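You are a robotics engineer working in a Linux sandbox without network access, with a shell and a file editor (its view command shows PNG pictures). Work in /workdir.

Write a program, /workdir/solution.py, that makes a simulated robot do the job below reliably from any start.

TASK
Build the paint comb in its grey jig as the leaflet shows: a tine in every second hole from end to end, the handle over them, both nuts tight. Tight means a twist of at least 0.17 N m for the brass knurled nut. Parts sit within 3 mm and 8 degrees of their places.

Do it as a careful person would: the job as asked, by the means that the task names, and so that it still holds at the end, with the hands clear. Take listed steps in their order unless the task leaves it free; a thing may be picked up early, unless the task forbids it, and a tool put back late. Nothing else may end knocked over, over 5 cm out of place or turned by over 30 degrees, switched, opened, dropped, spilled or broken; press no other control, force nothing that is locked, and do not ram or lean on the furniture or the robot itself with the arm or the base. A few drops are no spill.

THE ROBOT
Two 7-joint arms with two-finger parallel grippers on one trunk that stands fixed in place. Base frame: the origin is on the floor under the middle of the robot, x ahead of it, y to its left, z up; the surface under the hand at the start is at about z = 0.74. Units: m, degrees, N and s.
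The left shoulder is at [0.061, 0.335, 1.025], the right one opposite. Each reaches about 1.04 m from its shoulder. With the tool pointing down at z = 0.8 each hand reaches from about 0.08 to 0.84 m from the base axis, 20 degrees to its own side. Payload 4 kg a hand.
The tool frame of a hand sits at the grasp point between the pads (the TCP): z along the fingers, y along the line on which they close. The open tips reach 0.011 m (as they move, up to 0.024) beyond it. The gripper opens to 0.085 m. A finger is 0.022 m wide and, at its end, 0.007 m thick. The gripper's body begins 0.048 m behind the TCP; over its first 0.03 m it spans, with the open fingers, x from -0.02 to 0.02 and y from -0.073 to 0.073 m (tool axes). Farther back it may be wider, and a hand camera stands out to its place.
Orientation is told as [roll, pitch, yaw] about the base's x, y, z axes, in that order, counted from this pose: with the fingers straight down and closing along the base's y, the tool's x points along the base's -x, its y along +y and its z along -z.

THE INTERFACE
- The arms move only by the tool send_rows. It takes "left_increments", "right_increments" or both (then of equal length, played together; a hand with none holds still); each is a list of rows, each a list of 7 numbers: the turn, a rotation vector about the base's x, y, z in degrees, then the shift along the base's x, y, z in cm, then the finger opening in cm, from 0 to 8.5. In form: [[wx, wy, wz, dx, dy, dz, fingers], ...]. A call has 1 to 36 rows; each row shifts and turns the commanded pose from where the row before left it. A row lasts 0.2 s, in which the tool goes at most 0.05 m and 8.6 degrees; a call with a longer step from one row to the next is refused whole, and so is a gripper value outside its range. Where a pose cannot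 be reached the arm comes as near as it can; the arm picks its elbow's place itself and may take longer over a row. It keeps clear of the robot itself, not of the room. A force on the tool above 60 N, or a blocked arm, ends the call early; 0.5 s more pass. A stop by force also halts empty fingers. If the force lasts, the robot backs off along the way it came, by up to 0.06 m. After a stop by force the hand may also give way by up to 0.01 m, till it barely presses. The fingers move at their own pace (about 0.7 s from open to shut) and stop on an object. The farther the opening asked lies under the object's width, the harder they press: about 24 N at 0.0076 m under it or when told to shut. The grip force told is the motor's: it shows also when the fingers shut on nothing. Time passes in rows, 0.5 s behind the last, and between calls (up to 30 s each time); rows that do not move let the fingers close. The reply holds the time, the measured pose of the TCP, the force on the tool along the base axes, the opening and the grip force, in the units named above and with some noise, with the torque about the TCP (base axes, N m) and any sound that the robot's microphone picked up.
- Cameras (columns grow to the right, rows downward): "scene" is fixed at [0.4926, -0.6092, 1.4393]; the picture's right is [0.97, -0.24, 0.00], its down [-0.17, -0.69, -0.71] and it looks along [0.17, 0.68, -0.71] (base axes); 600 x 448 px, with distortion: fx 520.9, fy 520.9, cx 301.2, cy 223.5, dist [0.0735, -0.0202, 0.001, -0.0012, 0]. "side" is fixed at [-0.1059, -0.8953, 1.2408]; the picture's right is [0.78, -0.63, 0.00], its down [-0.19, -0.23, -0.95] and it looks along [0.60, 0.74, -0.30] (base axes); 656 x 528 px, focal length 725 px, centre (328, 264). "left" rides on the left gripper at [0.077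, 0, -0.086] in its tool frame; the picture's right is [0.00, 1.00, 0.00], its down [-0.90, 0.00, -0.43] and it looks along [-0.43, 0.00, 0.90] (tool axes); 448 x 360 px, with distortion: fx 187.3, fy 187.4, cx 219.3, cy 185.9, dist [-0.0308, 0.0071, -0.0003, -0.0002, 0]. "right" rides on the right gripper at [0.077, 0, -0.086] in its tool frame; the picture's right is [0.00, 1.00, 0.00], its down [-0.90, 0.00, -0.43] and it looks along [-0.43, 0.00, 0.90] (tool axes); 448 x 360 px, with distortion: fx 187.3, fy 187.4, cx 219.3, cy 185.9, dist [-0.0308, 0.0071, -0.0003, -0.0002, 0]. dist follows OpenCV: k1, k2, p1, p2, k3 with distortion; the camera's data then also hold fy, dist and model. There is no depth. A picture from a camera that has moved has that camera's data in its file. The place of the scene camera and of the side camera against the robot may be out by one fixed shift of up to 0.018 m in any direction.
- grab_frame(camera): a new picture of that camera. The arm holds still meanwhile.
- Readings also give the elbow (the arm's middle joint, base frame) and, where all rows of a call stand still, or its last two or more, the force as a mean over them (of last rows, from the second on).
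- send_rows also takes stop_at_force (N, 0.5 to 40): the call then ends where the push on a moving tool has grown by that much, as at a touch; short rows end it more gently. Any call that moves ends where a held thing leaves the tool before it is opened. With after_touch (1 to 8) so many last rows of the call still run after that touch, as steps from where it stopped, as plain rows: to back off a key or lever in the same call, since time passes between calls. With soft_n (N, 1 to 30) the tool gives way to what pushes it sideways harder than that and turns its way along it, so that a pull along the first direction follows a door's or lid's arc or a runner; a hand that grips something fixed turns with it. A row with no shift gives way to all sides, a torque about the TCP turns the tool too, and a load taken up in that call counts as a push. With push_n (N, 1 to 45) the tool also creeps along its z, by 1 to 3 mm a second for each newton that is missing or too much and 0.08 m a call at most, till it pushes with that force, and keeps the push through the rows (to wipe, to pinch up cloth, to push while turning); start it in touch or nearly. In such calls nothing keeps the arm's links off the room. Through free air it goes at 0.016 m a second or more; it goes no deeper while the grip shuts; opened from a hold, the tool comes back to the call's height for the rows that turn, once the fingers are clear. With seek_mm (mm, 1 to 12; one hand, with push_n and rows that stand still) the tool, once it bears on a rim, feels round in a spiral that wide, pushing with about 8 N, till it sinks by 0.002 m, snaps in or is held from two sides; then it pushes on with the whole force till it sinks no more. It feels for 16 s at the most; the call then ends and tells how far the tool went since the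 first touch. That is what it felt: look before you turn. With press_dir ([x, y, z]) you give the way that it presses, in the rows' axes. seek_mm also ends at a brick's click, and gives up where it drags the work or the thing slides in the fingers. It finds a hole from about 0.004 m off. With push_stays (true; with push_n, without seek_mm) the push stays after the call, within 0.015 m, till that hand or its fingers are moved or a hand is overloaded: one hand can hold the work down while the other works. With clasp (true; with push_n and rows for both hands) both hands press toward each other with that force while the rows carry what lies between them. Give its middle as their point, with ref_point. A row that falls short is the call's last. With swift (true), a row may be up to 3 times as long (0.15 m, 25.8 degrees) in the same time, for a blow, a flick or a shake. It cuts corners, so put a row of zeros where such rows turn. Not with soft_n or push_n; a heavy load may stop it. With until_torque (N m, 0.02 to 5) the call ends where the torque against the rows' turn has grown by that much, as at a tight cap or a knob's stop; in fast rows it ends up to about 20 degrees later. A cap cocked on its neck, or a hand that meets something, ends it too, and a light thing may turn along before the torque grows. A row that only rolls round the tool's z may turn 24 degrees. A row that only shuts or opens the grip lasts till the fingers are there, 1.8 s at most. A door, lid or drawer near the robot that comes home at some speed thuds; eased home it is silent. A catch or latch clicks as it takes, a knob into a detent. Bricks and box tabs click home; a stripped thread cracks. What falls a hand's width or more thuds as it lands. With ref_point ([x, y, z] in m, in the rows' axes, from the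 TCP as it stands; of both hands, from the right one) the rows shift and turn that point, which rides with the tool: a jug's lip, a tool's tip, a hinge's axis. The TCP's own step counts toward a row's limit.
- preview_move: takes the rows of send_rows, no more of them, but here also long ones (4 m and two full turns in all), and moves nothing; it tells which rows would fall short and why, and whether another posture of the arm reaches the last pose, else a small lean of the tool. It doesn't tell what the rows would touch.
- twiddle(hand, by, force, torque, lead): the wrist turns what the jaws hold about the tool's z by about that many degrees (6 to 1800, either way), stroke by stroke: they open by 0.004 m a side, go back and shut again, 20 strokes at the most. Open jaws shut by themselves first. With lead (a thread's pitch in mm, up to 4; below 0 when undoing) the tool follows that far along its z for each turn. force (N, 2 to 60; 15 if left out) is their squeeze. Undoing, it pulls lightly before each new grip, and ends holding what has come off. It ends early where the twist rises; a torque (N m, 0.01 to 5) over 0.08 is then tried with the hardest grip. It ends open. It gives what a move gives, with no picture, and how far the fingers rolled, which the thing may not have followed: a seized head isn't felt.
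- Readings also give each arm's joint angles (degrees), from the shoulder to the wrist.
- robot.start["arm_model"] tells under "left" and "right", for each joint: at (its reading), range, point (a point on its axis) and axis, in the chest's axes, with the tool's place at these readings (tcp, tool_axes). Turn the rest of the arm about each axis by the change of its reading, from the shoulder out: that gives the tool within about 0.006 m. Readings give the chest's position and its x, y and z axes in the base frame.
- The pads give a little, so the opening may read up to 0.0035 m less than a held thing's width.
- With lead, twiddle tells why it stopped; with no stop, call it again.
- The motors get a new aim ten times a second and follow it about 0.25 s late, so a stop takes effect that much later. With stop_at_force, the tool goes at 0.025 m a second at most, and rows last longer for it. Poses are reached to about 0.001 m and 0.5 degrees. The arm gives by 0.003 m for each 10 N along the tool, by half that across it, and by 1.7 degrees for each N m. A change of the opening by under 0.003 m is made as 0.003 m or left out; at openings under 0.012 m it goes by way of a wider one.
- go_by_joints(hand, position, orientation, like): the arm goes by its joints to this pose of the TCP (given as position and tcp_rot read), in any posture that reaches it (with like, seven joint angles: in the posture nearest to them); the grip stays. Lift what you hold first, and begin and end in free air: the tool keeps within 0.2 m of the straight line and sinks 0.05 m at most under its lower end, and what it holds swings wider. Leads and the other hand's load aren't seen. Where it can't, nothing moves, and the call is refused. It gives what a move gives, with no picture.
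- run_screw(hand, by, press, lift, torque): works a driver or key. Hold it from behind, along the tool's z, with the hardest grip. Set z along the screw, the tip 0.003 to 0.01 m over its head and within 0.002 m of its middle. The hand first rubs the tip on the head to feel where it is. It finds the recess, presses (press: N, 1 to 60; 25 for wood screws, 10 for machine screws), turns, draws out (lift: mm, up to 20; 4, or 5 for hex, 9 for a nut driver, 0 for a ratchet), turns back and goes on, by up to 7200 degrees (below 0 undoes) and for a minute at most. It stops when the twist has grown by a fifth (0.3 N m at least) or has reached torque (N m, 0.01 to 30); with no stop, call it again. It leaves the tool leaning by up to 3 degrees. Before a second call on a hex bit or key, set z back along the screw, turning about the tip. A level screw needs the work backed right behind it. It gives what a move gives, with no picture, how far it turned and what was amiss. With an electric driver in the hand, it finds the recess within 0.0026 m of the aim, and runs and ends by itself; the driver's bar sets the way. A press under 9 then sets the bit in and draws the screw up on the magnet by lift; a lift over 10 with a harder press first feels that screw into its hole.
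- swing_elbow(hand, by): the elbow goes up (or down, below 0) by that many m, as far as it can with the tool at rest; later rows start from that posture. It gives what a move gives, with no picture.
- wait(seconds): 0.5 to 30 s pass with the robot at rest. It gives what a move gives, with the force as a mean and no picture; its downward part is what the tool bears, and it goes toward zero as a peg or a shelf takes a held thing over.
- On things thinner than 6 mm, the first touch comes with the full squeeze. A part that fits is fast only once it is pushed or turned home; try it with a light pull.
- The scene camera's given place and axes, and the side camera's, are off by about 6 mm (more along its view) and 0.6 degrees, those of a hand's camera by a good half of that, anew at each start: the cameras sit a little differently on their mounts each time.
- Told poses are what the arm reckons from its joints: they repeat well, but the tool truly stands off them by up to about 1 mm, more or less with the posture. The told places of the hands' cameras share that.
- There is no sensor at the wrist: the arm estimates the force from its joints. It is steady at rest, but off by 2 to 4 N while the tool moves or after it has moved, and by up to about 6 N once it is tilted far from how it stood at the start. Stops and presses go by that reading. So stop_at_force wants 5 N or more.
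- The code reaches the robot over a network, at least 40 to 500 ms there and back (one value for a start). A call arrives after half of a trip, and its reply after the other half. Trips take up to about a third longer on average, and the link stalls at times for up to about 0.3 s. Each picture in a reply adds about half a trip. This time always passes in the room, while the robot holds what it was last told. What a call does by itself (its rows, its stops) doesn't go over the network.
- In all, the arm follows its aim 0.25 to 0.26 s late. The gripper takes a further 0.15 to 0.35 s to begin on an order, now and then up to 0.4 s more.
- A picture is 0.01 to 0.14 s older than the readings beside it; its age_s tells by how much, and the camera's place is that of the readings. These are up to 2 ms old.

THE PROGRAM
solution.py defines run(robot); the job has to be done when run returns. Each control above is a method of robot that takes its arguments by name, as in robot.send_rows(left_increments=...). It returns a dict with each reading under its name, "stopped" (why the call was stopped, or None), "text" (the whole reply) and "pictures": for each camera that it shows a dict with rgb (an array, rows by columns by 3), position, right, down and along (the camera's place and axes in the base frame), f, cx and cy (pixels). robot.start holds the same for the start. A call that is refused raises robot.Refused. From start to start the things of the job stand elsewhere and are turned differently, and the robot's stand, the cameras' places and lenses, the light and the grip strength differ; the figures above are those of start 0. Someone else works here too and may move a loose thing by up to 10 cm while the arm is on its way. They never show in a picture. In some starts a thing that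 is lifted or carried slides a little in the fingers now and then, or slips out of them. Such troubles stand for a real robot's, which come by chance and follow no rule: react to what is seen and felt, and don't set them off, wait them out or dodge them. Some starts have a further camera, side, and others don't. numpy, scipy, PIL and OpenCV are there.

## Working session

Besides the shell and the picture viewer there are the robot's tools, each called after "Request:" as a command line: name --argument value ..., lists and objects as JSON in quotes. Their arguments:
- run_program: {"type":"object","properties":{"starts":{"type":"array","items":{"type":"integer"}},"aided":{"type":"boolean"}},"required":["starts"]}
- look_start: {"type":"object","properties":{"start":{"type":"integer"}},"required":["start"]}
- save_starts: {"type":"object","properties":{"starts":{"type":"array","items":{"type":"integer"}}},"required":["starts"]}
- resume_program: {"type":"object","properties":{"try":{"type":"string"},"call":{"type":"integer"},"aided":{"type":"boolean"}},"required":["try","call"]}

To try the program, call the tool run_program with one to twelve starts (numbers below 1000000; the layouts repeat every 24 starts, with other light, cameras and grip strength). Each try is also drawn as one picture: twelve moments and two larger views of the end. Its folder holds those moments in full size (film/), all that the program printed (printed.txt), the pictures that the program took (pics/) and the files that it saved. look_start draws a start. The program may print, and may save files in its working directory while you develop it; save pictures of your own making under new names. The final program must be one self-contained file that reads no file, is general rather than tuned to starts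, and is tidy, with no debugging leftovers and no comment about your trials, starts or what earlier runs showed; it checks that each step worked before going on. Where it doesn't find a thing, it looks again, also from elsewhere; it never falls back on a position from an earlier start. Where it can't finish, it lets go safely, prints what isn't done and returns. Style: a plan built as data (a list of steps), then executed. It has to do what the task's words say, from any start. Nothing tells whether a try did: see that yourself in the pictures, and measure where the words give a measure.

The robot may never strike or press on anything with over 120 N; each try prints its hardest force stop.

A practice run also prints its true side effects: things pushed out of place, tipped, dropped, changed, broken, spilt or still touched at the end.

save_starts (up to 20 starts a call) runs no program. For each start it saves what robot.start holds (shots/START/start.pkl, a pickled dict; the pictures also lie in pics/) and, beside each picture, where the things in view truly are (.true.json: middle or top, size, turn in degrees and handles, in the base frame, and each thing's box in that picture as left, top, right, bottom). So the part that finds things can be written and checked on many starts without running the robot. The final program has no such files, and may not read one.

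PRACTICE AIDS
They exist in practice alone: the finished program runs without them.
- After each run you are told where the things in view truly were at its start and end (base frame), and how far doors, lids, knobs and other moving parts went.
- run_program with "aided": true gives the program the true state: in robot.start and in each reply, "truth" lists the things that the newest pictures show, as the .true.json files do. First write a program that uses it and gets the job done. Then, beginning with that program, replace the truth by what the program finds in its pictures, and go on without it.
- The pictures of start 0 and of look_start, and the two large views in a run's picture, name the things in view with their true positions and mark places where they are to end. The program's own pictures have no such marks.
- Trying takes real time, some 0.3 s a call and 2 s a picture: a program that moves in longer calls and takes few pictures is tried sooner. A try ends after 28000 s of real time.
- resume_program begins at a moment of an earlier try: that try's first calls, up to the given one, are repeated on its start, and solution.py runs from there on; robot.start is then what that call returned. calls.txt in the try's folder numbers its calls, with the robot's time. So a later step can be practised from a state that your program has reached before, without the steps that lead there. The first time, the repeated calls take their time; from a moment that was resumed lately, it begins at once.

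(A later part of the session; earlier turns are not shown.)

```bash
cd /workdir && cat src/b_vis.py
```

```text
# ------------------------------------------------------------------ seeing

class View:
    """One picture of a hand's camera, with its colour classes and the part that the hand hides."""

    def __init__(self, picture, hand_pose, opening, mount):
        u, _, vt = np.linalg.svd(np.array([picture["right"], picture["down"], picture["along"]], float).T)
        self.told = np.eye(4)
        self.told[:3, :3], self.told[:3, 3] = u @ vt, picture["position"]
        self.focal = np.array([picture["f"], picture.get("fy", picture["f"])])
        self.centre = np.array([picture["cx"], picture["cy"]])
        self.dist = np.array(picture.get("dist", np.zeros(5)), float)
        self.remount(mount)
        self.rgb = cv2.GaussianBlur(np.asarray(picture["rgb"], np.float32), (0, 0), 0.6)
        self.open = np.ones(self.rgb.shape[:2], np.float32)
        self.hide([apply(hand_pose, solid) for solid in finger_solids(opening)])
        self.tints = self._classify()
        self.items = remember_view(picture, hand_pose, opening, mount) #DBG

    def remount(self, mount):
        self.camera = self.told @ mount
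        self.to_camera = inverse(self.camera)

    def _classify(self):
        """Colour classes from 0 to 1, judged against the grey of the table."""
        shades = np.log(self.rgb + 4) @ np.float32([(1, 0, 1 / 3), (-1, -1, 1 / 3), (0, 1, 1 / 3)])
        red, blue, light = np.moveaxis(shades, 2, 0)
        table = (self.open > 0) & (abs(red) < 0.15) & (abs(blue - 0.05) < 0.14) & (light > 4.5) & (light < 5.45)
        if table.sum() > 500:
            red, blue, light = np.moveaxis(shades - np.median(shades[table], 0), 2, 0)
        else:
            red, blue, light = red, blue - 0.05, light - 5.0
        plain = ramp(abs(red) + abs(blue - 0.03), 0.30, 0.18)
        yellow = ramp(-blue - 1.6 * red, 0.12, 0.35) * ramp(red, -0.12, -0.02)
        return {"dark": ramp(light, -0.05, -0.55) * plain,
                "beech": ramp(red + 0.35 * blue, 0.085, 0.145) * ramp(red, 0.10, 0.18),
                "teal": ramp(red, -0.08, -0.35) * ramp(blue - 0.3 * red, -0.08, 0.04),
                "green": ramp(red, 0.05, -0.30) * ramp(blue - 0.3 * red, -0.03, -0.12),
                "brass": np.maximum(yellow, ramp(light, 0.33, 0.45) * ramp(red, 0.14, 0.08))}

    def project(self, points):
        local = apply(self.to_camera, points)
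        depth = np.maximum(local[..., 2], 0.005)
        x, y = np.clip(local[..., 0] / depth, -9, 9), np.clip(local[..., 1] / depth, -9, 9)
        k1, k2, p1, p2, k3 = self.dist
        r = np.minimum(x * x + y * y, 3.0)
        scale = 1 + r * (k1 + r * (k2 + r * k3))
        return np.stack([x * scale + 2 * p1 * x * y + p2 * (r + 2 * x * x),
                         y * scale + 2 * p2 * x * y + p1 * (r + 2 * y * y)], -1) * self.focal + self.centre

    def hide(self, solids):
        """Leaves out the parts of the picture that these convex solids cover."""
        for solid in solids:
            hull = cv2.convexHull(np.round(self.project(solid)).astype(np.int32))
            cv2.fillConvexPoly(self.open, hull, 0.0)
            cv2.polylines(self.open, [hull], True, 0.0, 3)

    def without(self, solids, above=0.0):
        view = copy.copy(self)
        view.open = self.open.copy()
        view.hide([solid for solid in solids if solid[:, 2].max() > above])
        return view

    @staticmethod
    def sample(image, pixels):
        pixels = np.asarray(pixels, np.float32)
        flat = pixels.reshape(len(pixels), -1, 2)
        values = cv2.remap(np.asarray(image, np.float32), flat[..., 0], flat[..., 1], cv2.INTER_LINEAR)
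        return values.reshape(pixels.shape[:-1] + image.shape[2:])

    def shows(self, pixels):
        return self.sample(self.open, pixels) > 0.99


@dataclass
class Marks:
    """Points of a model, each measured in a view along one direction."""
    view: View
    points: np.ndarray
    directions: np.ndarray
    places: np.ndarray
    spread: float             # pixels
    worth: np.ndarray         # what each mark adds to the proof of the sides, and of the ends

    def misses(self, pose):
        return (self.view.project(apply(pose, self.points)) * self.directions).sum(1) - self.places

    def agreement(self, pose):
        sides, ends = self.worth[abs(self.misses(pose)) < 1.2].sum(0)
        return min(sides, 1) * (0.4 + 0.6 * min(ends, 1))


def outline(view, model, pose):
    """Points on the model's silhouette and the outward directions there."""
    hulls = []
    for solid in model.solids:
        pixels = view.project(apply(pose, solid))
        order = cv2.convexHull(pixels.astype(np.float32), returnPoints=False).ravel()
        corners, pixels = solid[order], pixels[order]
        sides = np.roll(pixels, -1, 0) - pixels
        lengths = np.linalg.norm(sides, axis=1) + 1e-9
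        hulls.append((corners, pixels, np.c_[sides[:, 1], -sides[:, 0]] / lengths[:, None], lengths))
    points, directions = [], []
    for corners, _, normals, lengths in hulls:
        counts = np.clip(np.round(lengths / 2.5), 1, 80).astype(int)
        side = np.repeat(np.arange(len(counts)), counts)
        along = np.concatenate([(np.arange(n) + 0.5) / n for n in counts])[:, None]
        points.append(corners[side] * (1 - along) + np.roll(corners, -1, 0)[side] * along)
        directions.append(normals[side])
    points, directions = np.vstack(points), np.vstack(directions)
    beyond = view.project(apply(pose, points)) + 0.7 * directions
    free = np.ones(len(points), bool)
    for _, pixels, normals, _ in hulls:
        free &= (beyond @ normals.T - (pixels * normals).sum(1)).max(1) > 0
    return points[free], directions[free]


def profiles(view, model, pose, reach):
    """Looks along lines across the silhouette. Returns its marks, the lines' steps and how edge-like these are."""
    points, directions = outline(view, model, pose)
    pixels = view.project(apply(pose, points))
    steps = np.arange(-reach - 2, reach + 2.1, 0.5)
    lines = pixels[:, None] + steps[None, :, None] * directions[:, None]
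    colour, tint, shown = view.sample(view.rgb, lines), view.sample(view.tints[model.tint], lines), view.shows(lines)
    slope = np.linalg.norm(colour[:, 2:] - colour[:, :-2], axis=2)
    crest = (slope / (ndimage.maximum_filter1d(slope, 7) + 1e-6)) ** 2
    sharp = slope / (ndimage.uniform_filter1d(colour[:, 1:-1].mean(2), 13) + 4)
    # beside a dark thing there may be a shadow that is darker still
    if model.tint == "dark":
        leaving = ramp(tint[:, :-8], 0.0, 0.2) * ramp(sharp[:, 3:-3], 0.03, 0.11)
    else:
        leaving = ramp(tint[:, :-8] - tint[:, 8:], 0.1, 0.5) * ramp(sharp[:, 3:-3], 0.005, 0.04)
    shown = shown[:, :-8] & shown[:, 8:]
    merit = np.where(shown, crest[:, 3:-3] * leaving, 0.25)
    in_view = shown[:, shown.shape[1] // 2]
    lengthwise = view.project(apply(pose, points + (0.001, 0, 0))) - pixels
    at_end = abs((lengthwise * directions).sum(1)) > 0.6 * np.linalg.norm(lengthwise, axis=1)
    groups = np.c_[~at_end, at_end] | model.is_round
    worth = groups / np.maximum(groups[in_view].sum(0), np.maximum(groups.sum(0) * (0.4, 0.25), 1))
    return Marks(view, points, directions, (pixels * directions).sum(1), 0.5, worth), steps[4:-4], merit


def edge_marks(view, model, pose, reach):
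    """Finds the model's silhouette within reach pixels of where the pose puts it."""
    marks, steps, merit = profiles(view, model, pose, reach + 1)
    best = (merit * np.exp(-0.5 * (steps / (reach + 0.5)) ** 2))[:, 2:-2].argmax(1)
    window = best[:, None] + np.arange(5)
    peak = np.take_along_axis(merit, window, 1)
    weights = np.maximum(peak - 0.4 * peak.max(1, keepdims=True), 0) + 1e-9
    found = peak[:, 2] > 0.35
    places = marks.places + (weights * steps[window]).sum(1) / weights.sum(1)
    worth = marks.worth[found]
    if model.is_round:
        worth[:, 1] = 1 / max(found.sum(), 1)
    return Marks(view, marks.points[found], marks.directions[found], places[found], marks.spread, worth)


def hole_marks(view, model, pose, reach):
    """Finds the model's holes, as colourless spots, within reach pixels of where the pose puts them."""
    points, places, expected = [], [], 0
    for hole in model.holes:
        centre = apply(pose, hole)
        pixel = view.project(centre)
        radius = view.focal[0] * model.bore / 2 / max(apply(view.to_camera, centre)[2], 0.05)
        size = int(reach + 1.7 * radius + 3)
        grid = np.dstack(np.meshgrid(np.arange(-size, size + 1), np.arange(-size, size + 1))) + np.round(pixel)
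        distance = np.linalg.norm(grid - pixel, axis=2)
        if radius < 1.4 or not view.shows(grid)[distance < radius + 2].all():
            continue
        expected += 1
        colour = view.sample(view.rgb, grid) @ np.float32((-1, 1, 0) if model.tint == "teal" else (1, 0, -1))
        palest = np.where(distance <= reach, cv2.GaussianBlur(colour, (0, 0), 0.6 * radius), np.inf).argmin()
        spot = grid.reshape(-1, 2)[palest]
        for _ in range(2):
            distance = np.linalg.norm(grid - spot, axis=2)
            core, ring = distance < 1.2 * radius + 1.2, abs(distance - 1.3 * radius - 2) < 1
            around = np.median(colour[ring])
            depth = around - colour[core].min()
            weights = ramp(around - colour, 0.25 * depth, 0.6 * depth + 1e-6) * core + 1e-9
            spot = (weights[..., None] * grid).sum((0, 1)) / weights.sum()
        if depth > 0.15 * around > 0 and np.percentile(colour[ring], 15) > around - 0.6 * depth:
            points += [hole, hole]
            places += list(spot)
    return Marks(view, np.reshape(points, (-1, 3)), np.tile(np.eye(2), (len(points) // 2, 1)), np.array(places),
                 0.15, np.full((len(points), 2), 0.5 / max(expected, 1)))


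def gradient(misses, freedom, step):
    """How the misses change when each part of a step changes by as much as it is free to."""
    error = misses(step)
    return np.array([misses(step + 0.01 * change) - error for change in np.diag(freedom)[freedom > 0]]).T / 0.01


def solve(misses, freedom, step):
    """Improves a step by robust least squares; each of its parts is expected to lie within its freedom."""
    free, slopes = freedom > 0, gradient(misses, freedom, step)
    scaled = step[free] / freedom[free]
    error = misses(step) - slopes @ scaled
    for tolerance in (8, 4, 2, 2, 2):
        weights = 1 / (1 + ((error + slopes @ scaled) / tolerance) ** 2)
        scaled = -np.linalg.solve(slopes.T @ (weights[:, None] * slopes) + np.eye(free.sum()),
                                  slopes.T @ (weights * error))
    step = np.zeros(len(step))
    step[free] = scaled * freedom[free]
    return step


def consensus(sights, guess, freedom):
    """The step from a guess that puts most of the silhouettes on edges. A sight is a view and a model."""
    reach, slopes, merits = 24, [], []
    for view, model in sights:
        marks, _, merit = profiles(view, model, guess, reach)
        slopes.append(gradient(lambda step: marks.misses(guess @ nudge(step)), freedom, np.zeros(6)))
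        merits.append(merit * (marks.worth @ (0.6, 0.4))[:, None] / len(sights))
    slopes, merits = np.vstack(slopes).astype(np.float32), np.vstack(merits)
    scatter = np.random.default_rng(0).normal(size=(2400, slopes.shape[1])).astype(np.float32)
    best, rows = 0 * scatter[:1], np.arange(len(slopes))
    for scale in (1, 0.3, 0.1, 0.04):
        blur = np.clip(0.4 * scale * np.linalg.norm(slopes, axis=1).mean(), 1, 6)
        trials = np.vstack([best, np.resize(best, scatter.shape) + scale * scatter])
        columns = np.clip(2 * (trials @ slopes.T + reach) + 0.5, 0, 4 * reach).astype(np.intp)
        scores = ndimage.gaussian_filter1d(merits, blur)[rows, columns].sum(1) * np.hypot(1, blur / 2)
        best = trials[np.argsort(0.01 * (trials ** 2).sum(1) - scores)[:int(60 * scale) + 4]]
    step = np.zeros(6)
    step[freedom > 0] = best[0] * freedom[freedom > 0]
    return step


def polish(sights, guess, freedom, step, finder, reaches):
    """Draws a step from a guess onto marks. Returns the step and how well it agrees, from 0 to 1."""
    for reach in reaches:
        found = [finder(view, model, guess @ nudge(step), reach) for view, model in sights]
        step = solve(lambda trial: np.concatenate([marks.misses(guess @ nudge(trial)) / marks.spread for marks in found]),
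                     freedom, step)
    return step, np.mean([marks.agreement(guess @ nudge(step)) for marks in found])


def fit(sights, guess, freedom):
    """Fits a thing by its silhouette and then, more finely, by its holes. Returns its pose and a score up to 1."""
    sights = [(view, model) for view, model in sights
              if view.shows(view.project(apply(guess, filling(model)))).mean() > 0.1]
    if not sights:
        return guess, 0.0
    step, score = polish(sights, guess, freedom, consensus(sights, guess, freedom), edge_marks, (2, 1.5))
    pose = guess @ nudge(step)
    drilled = [(view, model) for view, model in sights if model.holes]
    if drilled and score > 0.2:
        step, agreement = polish(drilled, pose, freedom / 4, np.zeros(6), hole_marks, (3, 2))
        if agreement > 0.6:
            return pose @ nudge(step), score + 0.3 * (1 - score)
    return pose, score


def refit(view, model, guess, freedom):
    return fit([(view, model)], guess, freedom)


def candidates(view, model, level, around, radius):
    """Level poses, best first, where the model's plan covers a patch of its own colour."""
    length, width, height = model.plan
    cell = 0.003 if length > 0.1 else 0.0015
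    count = fft.next_fast_len(int((2 * radius + length + 0.03) / cell))
    axis = (np.arange(count) - count // 2) * cell
    x, y = np.meshgrid(axis, axis)
    pixels = view.project(np.dstack([x + around[0], y + around[1], np.full(x.shape, level + height)]))
    evidence = (view.sample(view.tints[model.tint], pixels) - 0.4) * view.shows(pixels)
    spectrum = fft.rfft2(evidence.astype(np.float32))
    best, yaws = np.full(x.shape, -1.0), np.zeros(x.shape)
    for yaw in np.arange(0, 180, 4) if length > width else [0]:
        c, s = np.cos(np.radians(yaw)), np.sin(np.radians(yaw))
        outside = (np.maximum(abs(c * x + s * y) - length / 2, abs(c * y - s * x) - width / 2)
                   if length > width else np.hypot(x, y) - width / 2)
        inner, band = outside < 0, (outside > 0.003) & (outside < 0.003 + min(0.012, width / 2))
        kernel = fft.ifftshift(inner / inner.sum() - band / band.sum()).astype(np.float32)
        score = fft.irfft2(spectrum * fft.rfft2(kernel), x.shape)
        yaws[score > best] = yaw
        best = np.maximum(best, score)
    best[np.hypot(x, y) > radius] = -1
    poses = []
    while len(poses) < model.count + 2 and best.max() > 0.25:
        k = np.unravel_index(best.argmax(), best.shape)
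        poses.append(frame((x[k] + around[0], y[k] + around[1], level), yaws[k]))
        best[np.hypot(x - x[k], y - y[k]) < max(0.015, length / 3)] = -1
    return poses


def distinct(model, fits):
    """Of poses with their scores, the good ones that are not the same thing again, the surest first."""
    poses = []
    for pose, score in sorted(fits, key=lambda entry: -entry[1]):
        if score > model.least_score and all(apart(pose, other) > model.plan[1] * 0.7 for other in poses):
            poses.append(pose)
    return poses[:model.count]


def find(view, model, around, radius):
    """The poses of the upright things of this kind that one view shows within a radius of a pose."""
    fits = [refit(view, model, guess, model.freedom)
            for guess in candidates(view, model, model.levels[0], around[:2, 3], radius)]
    trace("find", model.name, [(brief(p), round(q, 2)) for p, q in fits if q > 0.3]) #DBG
    view.items += [(model, p, "%.2f" % q) for p, q in fits] #DBG
    return distinct(model, fits)


def rod_evidence(views, starts, ends, radius):
    """How much each of these lines looks like a thin steel rod, from 0 to 1."""
    points = starts[:, None] + np.linspace(0.1, 0.95, 12)[:, None] * (ends - starts)[:, None]
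    total, count = 0.0, 5.0
    for view in views:
        pixels = view.project(points)
        along = pixels[:, -1] - pixels[:, 0]
        length = np.linalg.norm(along, axis=1, keepdims=True) + 1e-6
        half = view.focal[0] * radius / np.maximum(apply(view.to_camera, points)[..., 2:], 0.05)
        across = half * (-1, -0.45, 0, 0.45, 1) + (-1.8, 0, 0, 0, 1.8)
        lines = pixels[:, :, None] + across[..., None] * (along[:, ::-1] * (1, -1) / length)[:, None, None]
        shades = view.sample(view.rgb, lines) @ np.float32([(1 / 3, 1), (1 / 3, 0), (1 / 3, -1)])
        inner, outer = shades[:, :, 1:-1], shades[:, :, (0, -1)]
        brighter, darker = inner.max(2) - outer.max(2), outer.min(2) - inner.min(2)
        excess = np.maximum(brighter[..., 0], 0) + np.maximum(darker, 0).sum(2)
        shown = view.shows(pixels) & (length > 5 * half[:, 0])
        total = total + (ramp(excess / (outer[..., 0].mean(2) + 20), 0.02, 0.25) * shown).sum(1)
        count = count + shown.sum(1)
    return total / count


def carve(views, model, around, radius, solids):
    """Lumps of the model's colour that the views agree on, each as its middle and its longest direction."""
    cell = 0.003 if model.is_round else 0.005
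    axis = np.arange(-radius, radius, cell)
    grid = np.stack(np.meshgrid(axis + around[0, 3], axis + around[1, 3], np.arange(TABLE + 0.003, 0.89, cell)), -1)
    votes = 0
    for view in views:
        tinted = ramp(view.tints[model.tint], 0.2, 0.6)
        votes = votes + view.sample(tinted * view.open - 0.7 * (1 - tinted) * view.without(solids).open, view.project(grid))
    labels, _ = ndimage.label(votes > 1.2)
    lumps = []
    for number, part in enumerate(ndimage.find_objects(labels), 1):
        inside = labels[part] == number
        points, weights = grid[part][inside], (votes[part][inside] - 1) ** 2
        if 0.02 < len(points) * cell ** 3 / np.prod(np.ptp(np.vstack(model.solids), axis=0)) < 12:
            direction = np.linalg.eigh(np.cov(points.T, aweights=weights))[1][:, -1]
            lumps.append((weights.sum(), np.average(points, 0, weights), direction))
    return [lump[1:] for lump in sorted(lumps, key=lambda lump: -lump[0])[:model.count + 3]]


def fit_upright(views, model, middle):
    """Fits a round thing that stands upright about there; it is set on its level if that is near."""
    sights = [(view, model) for view in views]
    pose, score = fit(sights, frame(middle - model.middle), leeway(3, 3, 4))
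    level = min(model.levels, key=lambda level: abs(level - pose[2, 3]))
    if abs(level - pose[2, 3]) < 0.003:
        return fit(sights, raised(pose, level - pose[2, 3]), leeway(2, 2, 0))
    return pose, score


def fit_tine(views, middle, _):
    """Fits a tine by its head and, unless it hangs in a hole, by its shaft."""
    def shaft(yaws, leans):
        poses = np.array([frame(middle, yaw, lean) for yaw in yaws for lean in leans])
        poses = poses[middle[2] - poses[:, 2, 2] * (SHAFT + TINE.middle[2]) > TABLE - 0.004]
        evidence = rod_evidence(views, middle - poses[:, :3, 2] * 0.008, middle - poses[:, :3, 2] * (SHAFT + 0.004), 0.002)
        return poses[evidence.argmax()] @ shift(*-TINE.middle), evidence.max()

    upright, score = fit_upright(views, TINE, middle)
    middle = apply(upright, TINE.middle)
    pose, evidence = shaft(range(0, 360, 4), range(0, 181, 4))
    if middle[2] > TINE.levels[0] and (evidence < 0.5 or tilt(pose) < 15):
        return upright, score
    for spread in (6, 3):
        pose, score = fit([(view, TINE) for view in views], pose, leeway(2, 2, 2))
        middle = apply(pose, TINE.middle)
        steps = np.linspace(-spread, spread, 13)
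        pose, evidence = shaft(bearing(-pose[:3, 2]) + steps, tilt(pose) + 2 * steps)
    trace("shaft", brief(pose), round(score, 2), round(evidence, 2)) #DBG
    return pose, np.sqrt(score * ramp(evidence, 0.1, 0.5))


def fit_nut(views, middle, _):
    """Fits a nut that lies flat or else stands on its rim or leans."""
    pose, score = fit_upright(views, NUT, middle)
    if score > 0.7:
        return pose, score
    guesses = [frame(middle, yaw, lean) @ shift(*-NUT.middle) for lean in (30, 80) for yaw in range(0, 360, 45)]
    other, agreement = max((fit([(view, NUT) for view in views], guess, leeway(3, 3, 3, 12, 12)) for guess in guesses),
                           key=lambda entry: entry[1])
    return (other, agreement - 0.1) if agreement - 0.1 > score else (pose, score)


def fit_long(views, model, middle, direction):
    """Fits a long thing, trying each way in which it may be rolled about its length."""
    sights = [(view, model) for view in views]
    if model is RACK:
        return fit(sights, frame((*middle[:2], BOARD), bearing(direction)), model.freedom)
    fits = []
    for roll in range(-180, 180, 30):
        guess = frame(middle, bearing(direction), degrees(np.arcsin(direction[2])), roll) @ shift(*-model.middle * 0.8)
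        pose, score = fit(sights, guess, leeway(15, 5, 5, 10, 3, 2))
        if score > 0.3:
            pose, score = fit(sights, pose, leeway(4, 2, 2, 5, 1, 1))
        if model.rods:
            ends = np.array([apply(pose, [(x, 0, z) for z in heights]) for x, _, heights in model.rods])
            score *= 0.6 + 0.4 * ramp(rod_evidence(views, ends[:, 0], ends[:, 1], 0.003).mean(), 0.1, 0.6)
        fits.append((pose, score))
    return max(fits, key=lambda entry: entry[1])


def locate(views, model, around, radius, known):
    """The poses of things of this kind, however they lie, that several views show among other known things."""
    solids = [solid for other, pose in known for solid in other.placed(pose)]
    alike = [solid for other, pose in known if other.tint == model.tint for solid in other.placed(pose)[:len(other.solids)]]
    views = [view.without(alike) for view in views]
    fits = []
    for middle, direction in carve(views, model, around, radius, solids):
        clear = [view.without(solids, above=middle[2] + 0.015) for view in views]
        fits.append(fit_tine(clear, middle, direction) if model is TINE else fit_nut(clear, middle, direction)
                    if model is NUT else fit_long(clear, model, middle, direction))
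    trace("locate", model.name, [(brief(p), round(q, 2)) for p, q in fits]) #DBG
    for view in views: view.items += [(model, p, "%.2f" % q) for p, q in fits] #DBG
    return distinct(model, fits)


def adjust_mount(things, freedom, points, sightings):
    """Finds how a camera truly sits on its hand from things that it saw from several sides.

    A sighting is a view, a thing's number and the pixels of these points of it.
    Returns the mount, the things as they were found and the typical miss in pixels.
    """
    def placed(step):
        return [thing @ nudge(part) for thing, part in zip(things, step[6:].reshape(-1, 6))]

    def misses(step):
        poses = placed(step)
        for view in {view for view, _, _ in sightings}:
            view.remount(nudge(step[:6]))
        return np.ravel([view.project(apply(poses[k], points)) - pixels for view, k, pixels in sightings])

    freedom = np.r_[leeway(3, 3, 6, 0.4, 0.4, 0.4), np.tile(freedom, len(things))]
    step = np.zeros(len(freedom))
    for _ in range(4):
        step = solve(lambda trial: misses(trial) / 0.3, freedom, step)
    return nudge(step[:6]), placed(step), float(np.percentile(abs(misses(step)), 80))
```

```bash
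cd /workdir && cat src/c_hand.py
```

```text
# ------------------------------------------------------------------ moving

class Setback(Exception):
    """Something went wrong that another attempt may put right."""


class Hand:
    """One arm. Its aim is the commanded x, y, z, yaw, lean and roll, with the yaw not wrapped."""

    REACH = 0.718             # from the shoulder to the wrist
    WRIST = 0.3095            # from the wrist to the TCP
    CRUISE = 0.93             # a load at this height clears everything on the table
    GRID = np.array([0.001, 0.001, 0.001, 0.5, 0.5, 0.5])

    def __init__(self, robot, side):
        self.robot, self.side, self.reading = robot, side, robot.start
        self.outwards = 1 if side == "left" else -1
        self.shoulder = np.array([0.061, 0.335 * self.outwards, 1.025])
        roll_axis = robot.start["arm_model"][side]["axis"][-1][2]
        self.winding = -np.sign(roll_axis * self.read("joint angles")[-1])
        self.opening = 0.085
        self.mount = np.eye(4)
        self.load = self.held = None          # the model in the fingers, and its pose in the hand's frame
        self.aim = np.zeros(6)
        self.resync()

    def read(self, name):
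        return self.reading[f"{self.side}_{name}"]

    @property
    def pose(self):
        roll, pitch, yaw = self.read("tcp_rot")
        return frame(self.read("position"), yaw, -pitch, roll)

    def look(self):
        picture = self.robot.grab_frame(camera=self.side)["pictures"][self.side]
        return View(picture, self.pose, self.read("grip_width"), self.mount)

    def examine(self):
        """Measures how the load sits in the fingers. Returns the view, with the load left out."""
        view = self.look()
        if self.load:
            freedom = leeway(4, 0.7, 0) if self.load.is_round else leeway(5, 0.7, 3, 0, 4, 0.7)
            pose, score = refit(view, self.load, self.pose @ self.held, freedom)
            trace("held", self.load.name, brief(inverse(self.pose @ self.held) @ pose), round(score, 2), "abs", brief(inverse(self.pose) @ pose)) #DBG
            view.items.append((self.load, pose, "%.2f" % score)) #DBG
            if score > 0.35:
                self.held = inverse(self.pose) @ pose
            view.hide(self.load.placed(self.pose @ self.held))
        return view

    # What the arm can do

    def free_yaw(self, position):
        """The yaw at which the wrist has as much room to roll one way as the other."""
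        x, y = position[:2] - self.shoulder[:2]
        return np.degrees(np.arctan2(y, x)) + 180 * self.winding

    def twist(self, pose):
        return wrap(angles(pose)[0] - self.free_yaw(pose[:3, 3]) + 10 * self.winding) - 10 * self.winding

    def shortfall(self, pose):
        """The level shift that would bring a pose within reach."""
        arm = apply(pose, (0, 0, self.WRIST)) - self.shoulder
        level = np.hypot(*arm[:2])
        excess = max(level - np.sqrt(max(self.REACH ** 2 - arm[2] ** 2, 0)), 0)
        return np.r_[-arm[:2] / level * excess, 0]

    def reaches(self, pose):
        return not self.shortfall(pose).any() and abs(self.twist(pose)) < 152

    def nearest(self, pose):
        return shift(*self.shortfall(pose)) @ pose

    # Rows and calls

    def resync(self, slack=0.0):
        """Takes over those parts of the measured pose that are off by more than slack steps of the grid.

        Returns the largest of these errors.
        """
        error = np.r_[self.pose[:3, 3], angles(self.pose)] - self.aim
        error[3] = wrap(error[3])
        steps = np.round(error / self.GRID) * (abs(error / self.GRID) > slack)
        self.aim = self.aim + steps * self.GRID
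        return abs(steps).max()

    def rows_to(self, pose, pace=0.04, keep_in_reach=False):
        goal = np.r_[pose[:3, 3], self.free_yaw(pose[:3, 3]) + self.twist(pose), angles(pose)[1:]]
        goal = np.round(goal / self.GRID) * self.GRID
        change = goal - self.aim
        distance = np.linalg.norm(change[:3])
        only_rolls = distance < 0.003 and not goal[4:].any() and not self.aim[4:].any()
        most_turn = 20 if only_rolls else 8.4
        count = int(np.ceil(max(distance / pace, np.linalg.norm(change[3:]) / most_turn) - 1e-6))
        way = [frame(point[:3], *point[3:]) for point in np.linspace(self.aim, goal, count + 1)]
        if keep_in_reach:
            way[1:-1] = [self.nearest(point) for point in way[1:-1]]
        rows = []
        for before, after in zip(way, way[1:]):
            turn = Rotation.from_matrix(after[:3, :3] @ before[:3, :3].T).as_rotvec(degrees=True)
            step = after[:3, 3] - before[:3, 3]
            parts = int(np.ceil(max(np.linalg.norm(turn) / (most_turn + 0.1), np.linalg.norm(step) / 0.049)))
            rows += [[*(turn / parts), *(100 * step / parts), 100 * self.opening] for _ in range(parts)]
        self.aim = goal
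        return rows

    def still(self, count=1):
        return [[0] * 6 + [100 * self.opening]] * count

    def send(self, rows, **options):
        """Plays rows. Returns whether they were stopped."""
        for first in range(0, len(rows), 36):
            part = [[float(value) for value in row] for row in rows[first:first + 36]]
            self.reading = self.robot.send_rows(**{f"{self.side}_increments": part}, **options)
            trace_call(self, len(part), options) #DBG
            stopped = self.reading["stopped"]
            if stopped:
                self.resync()
            if self.load and (self.read("grip_width") < self.load.width - 0.005 or "left the" in (stopped or "")):
                name, self.load = self.load.name, None
                raise Setback(f"the {name} slipped out of the fingers")
            if stopped:
                return True
        return False

    def run(self, rows):
        if self.send(rows):
            raise Setback(f"the {self.side} arm was stopped: {self.reading['stopped']}")

    # Motions

    def move(self, pose, pace=0.04):
        """A straight move through free air that comes to rest on the pose."""
        for _ in range(3):
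            self.run(self.rows_to(pose, pace) + self.still(2))
            error = self.resync(np.array([0.75, 0.75, 1.5, 1.5, 1.3, 1.3]))
            if not error:
                return
        if error > 3:
            raise Setback(f"the {self.side} arm fell short")

    def travel(self, pose, opening=None, cruise=CRUISE):
        """Goes to a pose, or as near as it reaches, over the top of the things on the table."""
        way = [pose]
        if apart(self.pose, pose) > 0.02 or abs(wrap(angles(pose)[0] - self.aim[3])) > 20:
            here = frame(self.aim[:3], *self.aim[3:])
            way = [raised(end, max(cruise - end[2, 3], 0)) for end in (here, pose)] + way
        if opening:
            self.opening = opening
        self.run(sum((self.rows_to(self.nearest(point), keep_in_reach=True) for point in way), []) + self.still(2))
        self.resync(2.0)

    def feel(self, pose, pace=0.002, force=6):
        """Moves down to a pose unless something is in the way. Returns the height left."""
        for _ in range(4):
            before = self.pose[2, 3]
            stopped = self.send(self.rows_to(pose, pace), stop_at_force=force)
            if not stopped or before - self.pose[2, 3] < 0.001:
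                break
        return self.pose[2, 3] - pose[2, 3]

    def rise(self, height, pace=0.015):
        goal = frame(self.aim[:3] + (0, 0, height), *self.aim[3:])
        self.run(self.rows_to(goal, pace))

    def grip(self, opening):
        self.opening = opening
        self.run(self.still())
        return self.read("grip_width")

    def shut_on(self, model):
        """Shuts the fingers. Returns whether they stopped at the thing's width."""
        return -0.003 < self.grip(max(model.width - 0.010, 0.003)) - model.width < 0.002

    def release(self, play=0.008):
        self.load = None
        self.grip(min(self.read("grip_width") + play, 0.085))

    def lookouts(self):
        """Poses from which the camera overlooks the table."""
        for x, y in ((0.59, 0.36), (0.56, 0.10), (0.56, 0.62), (0.42, 0.25)) if self.side == "left" else \
                ((0.58, -0.15), (0.54, 0.08), (0.58, -0.36), (0.42, -0.10)):
            position = np.array([x, y, 1.05])
            yield frame(position, self.free_yaw(position) - 155 * self.winding)

    def park(self):
        position = np.array([0.41, 0.48 * self.outwards, 1.02])
        self.travel(frame(position, self.free_yaw(position) + np.clip(self.twist(self.pose), -120, 120)))
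```

```bash
cd /workdir && cat src/d_job.py
```

```text
# ------------------------------------------------------------------ the job

PLAY = 0.014                  # how much wider than a thing the fingers come down on it
LEANS = range(0, -46, -5)
JIG_SEAT = shift(z=-POCKET_FLOOR)
ENTRY = {BAR: POCKET_DEPTH, TINE: SHAFT, HANDLE: STUD_HEIGHT,        # how far a part sinks after meeting the rim
         NUT: STUD_HEIGHT - PLATE_HEIGHT - THREAD_LENGTH}
TIGHT = 0.21                  # N m


def aligned(pose, like):
    """The same lie of a thing that looks alike from both ends, with the heading nearer to another pose's."""
    return pose if pose[:3, 0] @ like[:3, 0] >= 0 else pose @ frame(yaw=180)


def agrees(one, other, distance, turn):
    return apart(one, other) < distance and abs(wrap(angles(one)[0] - angles(other)[0])) < turn


def probes(step_x, step_y, count):
    """Offsets on a grid, the nearest first; those along x count as nearer."""
    grid = [(i, j) for i in range(-5, 6) for j in range(-3, 4)]
    return [shift(i * step_x, j * step_y) for i, j in sorted(grid, key=lambda k: k[0] ** 2 + 3 * k[1] ** 2)[:count]]


class Job:
    """Knows where the things are. The work is the bar's seat in the jig; all other seats are counted from it."""

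    def __init__(self, robot):
        self.robot = robot
        self.hands = {side: Hand(robot, side) for side in ("left", "right")}
        self.hand = None          # the hand that is out over the table
        self.loose = {model: [] for model in (BAR, HANDLE, RACK, TINE, NUT)}
        self.work = None
        self.fitted = []          # models and their seats

    def use(self, hand):
        """Takes the other hand out of the way."""
        if hand is not self.hand:
            next(other for other in self.hands.values() if other is not hand).park()
            self.hand = hand
        return hand

    # Finding things

    def search(self, what, sees):
        """Looks from above, and then from one place after another, till sees(view, around) holds."""
        hand = self.hand
        ways = [(hand, pose) for pose in hand.lookouts()]
        if hand.aim[2] < 0.99:
            ways.insert(0, (hand, frame((hand.aim[0] - 0.05, hand.aim[1], 1.0), angles(ways[0][1])[0])))
        if not hand.load:
            ways += [(other, pose) for other in self.hands.values() if other is not hand for pose in other.lookouts()]
        for hand, pose in ways:
            if apart(hand.pose, pose) + abs(hand.pose[2, 3] - pose[2, 3]) > 0.01:
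                self.use(hand).travel(pose, None if hand.load else 0.085)
            if sees(hand.examine(), hand.pose):
                return
        raise Setback(f"the {what} was not found")

    def note(self, view, model, around, radius=0.3, level=None, guesses=()):
        """Brings what is known of the loose things of one kind up to date. Returns those seen."""
        view = view.without([solid for other, seat in self.fitted if other.tint == model.tint
                             for solid in other.placed(self.work @ seat)])
        seen = find(view, model, around, radius, level, guesses=guesses)
        elsewhere = [pose for pose in self.loose[model]
                     if (apart(pose, around) > radius or not view.sees(pose))
                     and all(apart(pose, other) > 0.02 for other in seen)]
        self.loose[model] = (seen + elsewhere)[:model.count]
        return seen

    def follow(self, view, model, thing):
        """The loose thing that is now nearest to where this one was, or None."""
        self.loose[model] = [pose for pose in self.loose[model] if pose is not thing]
        seen = self.note(view, model, thing, 0.13, thing[2, 3], [thing])
        nearest = min(seen, key=lambda pose: apart(pose, thing), default=None)
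        if nearest is not None:
            nearest[:] = aligned(nearest, thing)
        return nearest

    def next_loose(self, model):
        if not self.loose[model]:
            self.search(model.name, lambda view, around: self.note(view, model, around))
        return min(self.loose[model], key=lambda pose: apart(pose, frame(self.hands["left"].shoulder)))

    def long_parts(self):
        """The jig and the topmost long part in it, with their seats."""
        return [(JIG, JIG_SEAT)] + [part for part in self.fitted if not part[0].is_round][-1:]

    def fit_work(self, view, guess, freedom, coming=()):
        """Fits the work as a whole and then by its top. Returns its pose and a score."""
        solids = [solid for model, seat in (*self.fitted, *coming) for solid in model.placed(guess @ seat)]
        sights = []
        for model, seat in self.long_parts():
            top = model.placed(guess @ seat)[0][:, 2].max()
            above = [solid for solid in solids if solid[:, 2].max() > top + 0.002
                     and not (model is HANDLE and np.ptp(solid, axis=0).max() > 0.05)]
            sights.append((view.without(above), model.moved(seat)))
        pose, score = fit(sights, guess, freedom)
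        finer, agreement = fit(sights[-1:], pose, leeway(1, 1, 0, 0, 0, 0.5))
        view.items += [(model, finer @ seat, "%.2f/%.2f" % (score, agreement)) for model, seat in self.long_parts()] #DBG
        if score > 0.35: trace("work", brief(finer), round(score, 2), round(agreement, 2), brief(inverse(guess) @ finer)) #DBG
        return (finer if agreement > 0.5 else pose), score

    def spot_work(self, view, around, radius, coming):
        """Looks for the work within a radius of a pose. Returns whether it was seen."""
        guesses = [] if self.work is None else [self.work]
        for model, seat in self.long_parts():
            for pose in candidates(view, model, TABLE + POCKET_FLOOR + seat[2, 3], around[:2, 3], radius):
                outwards = frame(yaw=np.degrees(np.arctan2(*(pose[:2, 3] - self.hands["left"].shoulder[:2])[::-1])))
                guess = aligned(pose, outwards if self.work is None else self.work) @ inverse(seat)
                guesses.append(self.fit_work(view, guess, JIG.freedom, coming)[0])
        pose, score = max((self.fit_work(view, guess, JIG.freedom, coming) for guess in guesses),
                          key=lambda entry: entry[1], default=(None, 0))
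        if score > JIG.least_score:
            self.work = pose
        return score > JIG.least_score

    def across_work(self, hand):
        """A pose from which the camera sees the work from end to end, also past a long load."""
        poses = [frame((*self.work[:2, 3], 0.95), angles(self.work)[0] + turn) @ shift(0.05) for turn in (-90, 90)]
        return min((pose for pose in poses if abs(hand.twist(pose)) < 150),
                   key=lambda pose: abs(hand.twist(pose) - hand.twist(hand.pose))
                   + 3000 * np.linalg.norm(hand.shortfall(pose)))

    def find_work(self, coming=()):
        """Finds the work afresh, till a view across it shows it where it was last seen."""
        hand = self.hand
        for _ in range(4):
            before = self.work
            if before is not None:
                self.use(hand).travel(self.across_work(hand))
                if self.spot_work(hand.examine(), before, 0.13, coming):
                    if agrees(self.work, before, 0.03, 15):
                        return
                    continue
            self.search("jig", lambda view, around: self.spot_work(view, around, 0.4, coming))
        raise Setback("the jig was not seen to stand still")

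    def visit_work(self, hand, viewpoint, coming=()):
        """Brings the hand to a viewpoint, which depends on the work, and measures the work from there."""
        for _ in range(3):
            self.use(hand).travel(viewpoint())
            view = hand.examine()
            pose, score = self.fit_work(view, self.work, leeway(3, 3, 0, 0, 0, 1), coming)
            if score > 0.4 and agrees(pose, self.work, 0.006, 2):
                if self.fitted:   # from so near, the bare jig shows only one of its ends
                    self.work = pose
                return view
            self.find_work(coming)
        raise Setback("the jig is not where it was seen")

    # Planning

    def obstacles(self, model, pose):
        """Points of the things that the gripper could meet while it is at this one."""
        things = [(JIG, self.work @ JIG_SEAT)] + [(other, self.work @ seat) for other, seat in self.fitted]
        things += [(other, place) for other, places in self.loose.items() for place in places]
        points = np.vstack([filling(other, place) for other, place in things
                            if other is not model or apart(place, pose) > 0.005])
        near = np.linalg.norm(points[:, :2] - pose[:2, 3], axis=1) < 0.16
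        return points[near & (points[:, 2] > pose[2, 3] + model.hold - 0.001)]

    def stance(self, hand, model, pose, grip, rise, points):
        """The cost of the best way to be at a thing with this grip, and the turn of the thing's frame for it."""
        best = np.inf, None
        for turn in range(0, 360, 15 if model.is_round else 180):
            hold = pose @ frame(yaw=turn) @ grip
            if hand.reaches(hold) and hand.reaches(raised(hold, rise)):
                room = 1000 * clearance(hold, model.width + PLAY, points)
                cost = (hand.twist(hold) / 50) ** 2 + 0.25 * max(10 - room, 0) ** 2
                if room > 1 and cost < best[0]:
                    best = cost, frame(yaw=turn)
        return best

    def plan(self, model, thing, goal):
        """The cost, the hand and its pose on the thing for the best way to carry it to a goal."""
        best = np.inf, None, None
        here, there = self.obstacles(model, thing), self.obstacles(model, goal)
        for lean in LEANS:
            for hand in self.hands.values():
                grip, cost = grasp(model, lean), abs(lean) + 3 * (hand is not self.hand)
                if cost < best[0]:
                    taking, turn = self.stance(hand, model, thing, grip, max(ENTRY[model] + 0.008, 0.035), here)
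                    cost += taking + self.stance(hand, model, goal, grip, ENTRY[model] + 0.010, there)[0]
                    if cost < best[0]:
                        best = cost, hand, turn @ grip
        return best

    # Handling

    def pick(self, model, goal):
        """Takes up a loose thing with a hand that can also bring it to the goal."""
        for _ in range(5):
            thing = self.next_loose(model)
            cost, hand, grip = self.plan(model, thing, goal)
            trace("plan", model.name, brief(thing), round(cost, 1), hand and hand.side, hand and brief(thing @ grip)) #DBG
            if hand is None:
                self.loose[model] = []
                raise Setback(f"the {model.name} is out of reach")
            self.use(hand).travel(raised(thing @ grip, max(0.045, 0.87 - (thing @ grip)[2, 3])), model.width + PLAY)
            view = hand.look()
            seen = self.follow(view, model, thing)
            if seen is not None and agrees(seen, thing, 0.015, 8):
                if self.take(hand, model, seen, grip):
                    return hand
            elif model is NUT:
                self.note(view, RACK, thing)
        raise Setback(f"the {model.name} could not be picked up")

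    def take(self, hand, model, thing, grip):
        """Comes down on a thing, grips and lifts it. Returns whether that worked."""
        hand.move(hand.nearest(raised(thing @ grip, 0.045)))
        if model is NUT:          # it may lie on a board or on the table, so the fingertips feel for what is under it
            hand.feel(raised(thing @ grip, 0.006), 0.005)
            bottom = raised(thing @ grip, TABLE - 0.005 - thing[2, 3])
            thing[2, 3] = bottom[2, 3] + hand.feel(bottom) + model.hold - grip[2, 3]
            hand.move(thing @ grip)
        else:
            hand.feel(thing @ grip, 0.004)
        seen, score = refit(hand.look(), model, thing, leeway(2.5, 2.5, 0, 0, 0, 0 if model.is_round else 1))
        off = inverse(hand.pose) @ seen @ grip
        trace("at", model.name, brief(seen), round(score, 2), "off", brief(off)) #DBG
        there = score > 0.4 and np.all(abs(off[:3, 3]) < (0.007, 0.004, 0.004))
        if there and np.any(abs(off[:2, 3]) > (0.0015, 0.001)):
            hand.move(seen @ grip)
        if not (there and hand.shut_on(model)):
            hand.release(PLAY)
            hand.rise(0.05)
            return False
        self.loose[model] = [pose for pose in self.loose[model] if pose is not thing]
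        hand.load, hand.held = model, inverse(hand.pose) @ seen @ frame(yaw=angles(grip)[0])
        hand.held[1, 3] = 0
        hand.examine() #DBG
        hand.rise(max(ENTRY[model] + 0.008, 0.035), 0.01)
        return True

    def put_down(self, hand):
        """Lays the load on a free part of the table in front of the robot."""
        model = hand.load
        spots = [frame((0.41, y, TABLE), 90) for y in (0.05, -0.07, 0.17, 0.29)]
        points = np.vstack([filling(other, pose) for other, poses in self.loose.items() for pose in poses]
                           + [filling(JIG, self.work @ JIG_SEAT)])
        spot = max(spots, key=lambda pose: min(np.linalg.norm(points - pose[:3, 3], axis=1).min(), 0.1))
        turn = self.stance(hand, model, spot, inverse(hand.held), 0.03, points[:0])[1]
        goal = spot @ turn @ inverse(hand.held)
        hand.travel(raised(goal, 0.07))
        hand.feel(raised(goal, 0.012), 0.005)
        hand.feel(raised(goal, -0.005))
        self.loose[model].append(frame((hand.pose @ hand.held)[:3, 3], 0 if model.is_round else 90))
        hand.rise(0.001)
        hand.release(PLAY)
        hand.rise(0.05)

    def insert(self, hand, seat):
        """Lowers the load into its seat and lets go of it there."""
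        model, entry = hand.load, ENTRY[hand.load]

        def seated(offset=np.eye(4)):
            return self.work @ seat @ turn @ offset @ inverse(hand.held)

        def viewpoint():
            nonlocal turn
            goal = self.work @ seat
            turn = self.stance(hand, model, goal, inverse(hand.held), entry + 0.010, self.obstacles(model, goal))[1]
            if turn is None:
                self.put_down(hand)
                raise Setback(f"the {model.name} needs another grip")
            if model.is_round:
                return raised(seated(), entry + 0.03)
            return min((raised(seated(shift(y=aside)), entry + 0.03) for aside in (-0.04, 0.04)),
                       key=lambda pose: apart(pose, frame(hand.shoulder)))

        turn = None
        for attempt, offset in enumerate(probes(0.0014 if model is TINE else 0.002, 0.0013, {TINE: 33, NUT: 3}.get(model, 15))):
            if attempt % 3 == 0 and (attempt == 0 or model is not TINE):
                self.visit_work(hand, viewpoint)
                hand.move(raised(seated(offset), entry + 0.008))
                view = hand.examine()
            hand.move(raised(seated(offset), entry + (0.008 if attempt == 0 else 0.004)))
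            trace("aim", model.name, attempt, "off", brief(inverse(self.work @ seat @ turn) @ hand.pose @ hand.held)) #DBG
            left = self.sink(hand, seated(offset), entry)
            trace("sunk", model.name, round(left * 1000, 1)) #DBG
            if left < -0.003:
                hand.rise(entry + 0.03)
                raise Setback(f"the {model.name} met nothing at its seat")
            if left < {BAR: 0.0035, TINE: 0.012, HANDLE: 0.005, NUT: 0.003}[model]:
                hand.resync()
                hand.rise(0.001)
                hand.release()
                hand.rise(0.03)
                return
            if model is TINE and abs(left - entry) < 0.008:
                hand.held = hand.held @ shift(z=entry - left)
            hand.rise(max(entry - left, 0) + 0.004, 0.005)
        raise Setback(f"the {model.name} did not go into its seat")

    def sink(self, hand, goal, entry):
        """Lowers the load as far as it goes. Returns the height by which it stays above its seat."""
        if hand.load is NUT:
            if hand.feel(raised(goal, entry - 0.003)) > 0.0015:
                hand.send(hand.still(4), push_n=8, seek_mm=3, press_dir=[0, 0, -1])
                hand.resync()
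                goal = frame((*hand.pose[:2, 3], goal[2, 3]), *angles(goal))
                if hand.pose[2, 3] > goal[2, 3] + entry - 0.002:
                    return hand.pose[2, 3] - goal[2, 3]
        elif hand.feel(raised(goal, entry - 0.005), 0.0015) > 0.002:
            return hand.pose[2, 3] - goal[2, 3]
        if entry > 0.02:
            hand.feel(raised(goal, 0.004), 0.004, force=8)
        return hand.feel(raised(goal, -0.005), force=8) - 0.005

    def sits(self, hand, model, seat):
        """Whether a picture shows a part in its seat; one that is near its seat is noted as loose."""
        def viewpoint():
            if model.is_round:
                return frame((*(self.work @ seat)[:2, 3], 0.90), hand.aim[3], hand.aim[4])
            return self.across_work(hand)

        view = self.visit_work(hand, viewpoint, [(model, seat)])
        if model is HANDLE:
            view = view.without(BAR.placed(self.work)[1:])
        pose, score = refit(view, model, self.work @ seat, model.freedom)
        off = inverse(self.work @ seat) @ pose
        trace("sits", model.name, brief(off), round(score, 2)) #DBG
        view.items.append((model, pose, "%.2f" % score)) #DBG
        if score < model.least_score:
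            return False
        if np.all(abs(off[:3, 3]) < 0.004) and tilt(off) < 1.5:
            return True
        self.loose[model] = ([pose] + self.loose[model])[:model.count]
        return False

    # The steps

    def find_parts(self, side, models):
        hand = self.use(self.hands[side])
        hand.travel(next(hand.lookouts()), 0.085)
        view = hand.look()
        for model in models:
            self.note(view, model, hand.pose)

    def calibrate(self, side, models):
        """Finds how a camera sits on its hand, by looking at things of these kinds from four sides."""
        hand = self.hands[side]
        model = next((model for model in models if self.loose[model]), models[0])
        self.next_loose(model)
        things, sightings = None, []
        marks = [(0, 0, model.plan[2])] if model.is_round else np.linspace(model.holes[0], model.holes[-1], 3)
        for twist, ahead, height, lean in ((-125, 0, 0.90, 20), (-45, 0.07, 0.93, -20), (35, 0, 0.89, 0),
                                           (110, 0.05, 0.94, 0)):
            if not self.loose[model]:
                raise Setback(f"the {model.name} went out of sight")
            middle = np.mean([pose[:3, 3] for pose in self.loose[model]], axis=0)
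            place = frame((*middle[:2], height), hand.free_yaw(middle) + twist * hand.winding)
            self.use(hand).travel(place @ frame((ahead, 0, 0), lean=lean), 0.085)
            view = hand.look()
            seen = self.note(view, model, place, 0.2)
            things = things or seen
            for pose in seen:
                k = int(np.argmin([apart(pose, thing) for thing in things]))
                if apart(pose, things[k]) < 0.022:
                    sightings.append((view, k, view.project(apply(aligned(pose, things[k]), marks))))
        if len({view for view, _, _ in sightings}) < 4:
            raise Setback(f"the {model.name} was not seen in one place from all sides")
        mount, things, miss = adjust_mount(things, leeway(20, 20, 10, 0, 2, 5), marks, sightings)
        level = min((TABLE, BOARD, model.level), key=lambda level: abs(level - things[0][2, 3]))
        if all(abs(thing[2, 3] - level) < 0.004 and tilt(thing) < 1 for thing in things):
            things = [frame((*thing[:2, 3], level), angles(thing)[0]) for thing in things]
            mount, _, miss = adjust_mount(things, leeway(20, 20, 0.5, 0, 0.2, 5), marks, sightings)
        trace("mount", side, brief(mount), round(miss, 2), len(sightings)) #DBG
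        if miss > 0.7:
            raise Setback(f"the {model.name} moved between the pictures")
        hand.mount = mount
        view.remount(mount)
        for model in models:
            self.note(view, model, place, 0.25, guesses=self.loose[model])

    def note_rack(self):
        heads = np.array([pose[:3, 3] for pose in self.loose[TINE]])
        if len(heads) == TINE.count:
            along = np.linalg.svd(heads - heads.mean(0))[2][0]
            self.loose[RACK] = [frame((*heads.mean(0)[:2], BOARD), np.degrees(np.arctan2(along[1], along[0])))]

    def fit_part(self, model, seat):
        hand = self.hand
        if hand.load is not model:
            goal = self.work @ seat
            if model is NUT and self.plan(model, self.next_loose(model), goal)[0] > 25:
                self.put_down(self.pick(model, frame((0.41, 0.05, TABLE))))
            hand = self.pick(model, goal)
        self.insert(hand, seat)
        if not self.sits(hand, model, seat):
            raise Setback(f"the {model.name} is not in its seat")
        self.fitted.append((model, seat))

    def tighten(self, seat):
        """Runs a nut down its stud, stroke by stroke, till it stands a twist."""
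        def on_nut(yaw):
            return frame(axis, yaw) @ grasp(NUT, lean)

        def arc(first, last, drop):
            count = int(np.ceil(abs(last - first) / (8 if lean else 20)))
            return sum((hand.rows_to(raised(on_nut(first + (last - first) * k / count), -drop * k / count))
                        for k in range(1, count + 1)), [])

        def viewpoint():
            nonlocal axis, middle
            axis = (self.work @ seat)[:3, 3]
            middle = hand.free_yaw(axis)
            return raised(on_nut(middle + sweep / 2), 0.05)

        axis, middle = (self.work @ seat)[:3, 3], 0
        for lean, sweep, hand in [(lean, sweep, hand) for lean, sweep in ((0, 280), (-8, 120), (-12, 120), (-16, 120),
                                                                           (-20, 120), (-25, 100), (-30, 80))
                                  for hand in sorted(self.hands.values(), key=lambda hand: hand is not self.hand)]:
            if all(hand.reaches(on_nut(hand.free_yaw(axis) + k * sweep / 2)) for k in (-1, 0, 1)):
                break
        else:
            raise Setback("the nut is out of reach")
        trace("screw", hand.side, lean, sweep) #DBG
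        hand.opening = NUT.width + PLAY
        self.visit_work(hand, viewpoint)
        viewpoint()
        if hand.feel(on_nut(middle + sweep / 2), 0.004) > 0.003:
            hand.rise(0.05)
            raise Setback("the fingers did not come down round the nut")
        needed, turned = 360 * THREAD_LENGTH / THREAD_PITCH, 0
        while turned < needed + 1500:
            height = THREAD_LENGTH * max(1 - turned / needed, 0)
            seen, score = refit(hand.look(), NUT, frame(axis + (0, 0, height)), leeway(3, 3, 0))
            trace("nut", turned, brief(inverse(frame(axis)) @ seen), round(score, 2)) #DBG
            if score > 0.4:
                axis = axis + 0.6 * np.r_[seen[:2, 3] - axis[:2], 0]
            hand.move(on_nut(middle + sweep / 2))
            if not hand.shut_on(NUT):
                hand.release()
                hand.rise(0.05)
                raise Setback("the nut is not on its stud")
            rows = arc(middle + sweep / 2, middle - sweep / 2, 0.001)
            turned += sweep
            hand.opening = NUT.width + 0.009
            checking = turned > needed + 100
            hand.run(rows + hand.still() + arc(middle - sweep / 2, middle + (15 if checking else sweep / 2), 0))
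            if checking:
                hand.reading = self.robot.twiddle(hand=hand.side, by=30, force=30, torque=TIGHT, lead=1)
                trace_call(hand, 0, {}) #DBG
                hand.resync()
                if "twist" in (hand.reading["stopped"] or ""):
                    break
                hand.run(hand.rows_to(on_nut(hand.aim[3])) + arc(hand.aim[3], middle + sweep / 2, 0))
        else:
            hand.rise(0.05)
            raise Setback("the nut does not get tight")
        hand.rise(0.03)
        if not self.sits(hand, NUT, seat):
            raise Setback("the nut is tight, but not down on the handle")

    def withdraw(self):
        for hand in self.hands.values():
            if hand.load:
                self.put_down(hand)
            hand.park()


def nut_seat(place, height=0.0):
    return shift(place, 0, BAR_HEIGHT + PLATE_HEIGHT + height)


PLAN = [
    ("look over the tines and nuts", Job.find_parts, "right", (TINE, NUT)),
    ("check the right camera", Job.calibrate, "right", (TINE, NUT)),
    ("note how the rack stands", Job.note_rack),
    ("look over the bar and handle", Job.find_parts, "left", (BAR, HANDLE)),
    ("check the left camera", Job.calibrate, "left", (BAR, HANDLE)),
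    ("find the jig", Job.find_work),
    ("lay the bar in the jig", Job.fit_part, BAR, shift()),
    *[(f"drop a tine into hole {hole}", Job.fit_part, TINE, shift(*BAR.holes[hole - 1])) for hole in (1, 3, 5, 7, 9)],
    ("set the handle over the tines", Job.fit_part, HANDLE, shift(z=BAR_HEIGHT)),
    ("set the first nut on its stud", Job.fit_part, NUT, nut_seat(STUD_PLACES[0], THREAD_LENGTH)),
    ("tighten the first nut", Job.tighten, nut_seat(STUD_PLACES[0])),
    ("set the second nut on its stud", Job.fit_part, NUT, nut_seat(STUD_PLACES[1], THREAD_LENGTH)),
    ("tighten the second nut", Job.tighten, nut_seat(STUD_PLACES[1])),
]
ATTEMPTS = 5


def perform(job, name, action, *arguments):
    """Does one step, with further attempts after a setback. Returns whether it is done."""
    for _ in range(ATTEMPTS):
        try:
            action(job, *arguments)
            return True
        except (Setback, job.robot.Refused) as trouble:
            print(f"{name}: {trouble}")
            trace("SETBACK", name, trouble) #DBG
            for hand in job.hands.values():
                hand.resync()
    return False


def run(robot):
    job = Job(robot)
    for number, step in enumerate(PLAN):
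        if not checkpoint(job, number, step[0]): continue #DBG
        if not perform(job, *step):
            print("Not done:", "; ".join(name for name, *_ in PLAN[number:]))
            break
    else:
        print("The comb is built.")
    perform(job, "take the hands away", Job.withdraw)
```

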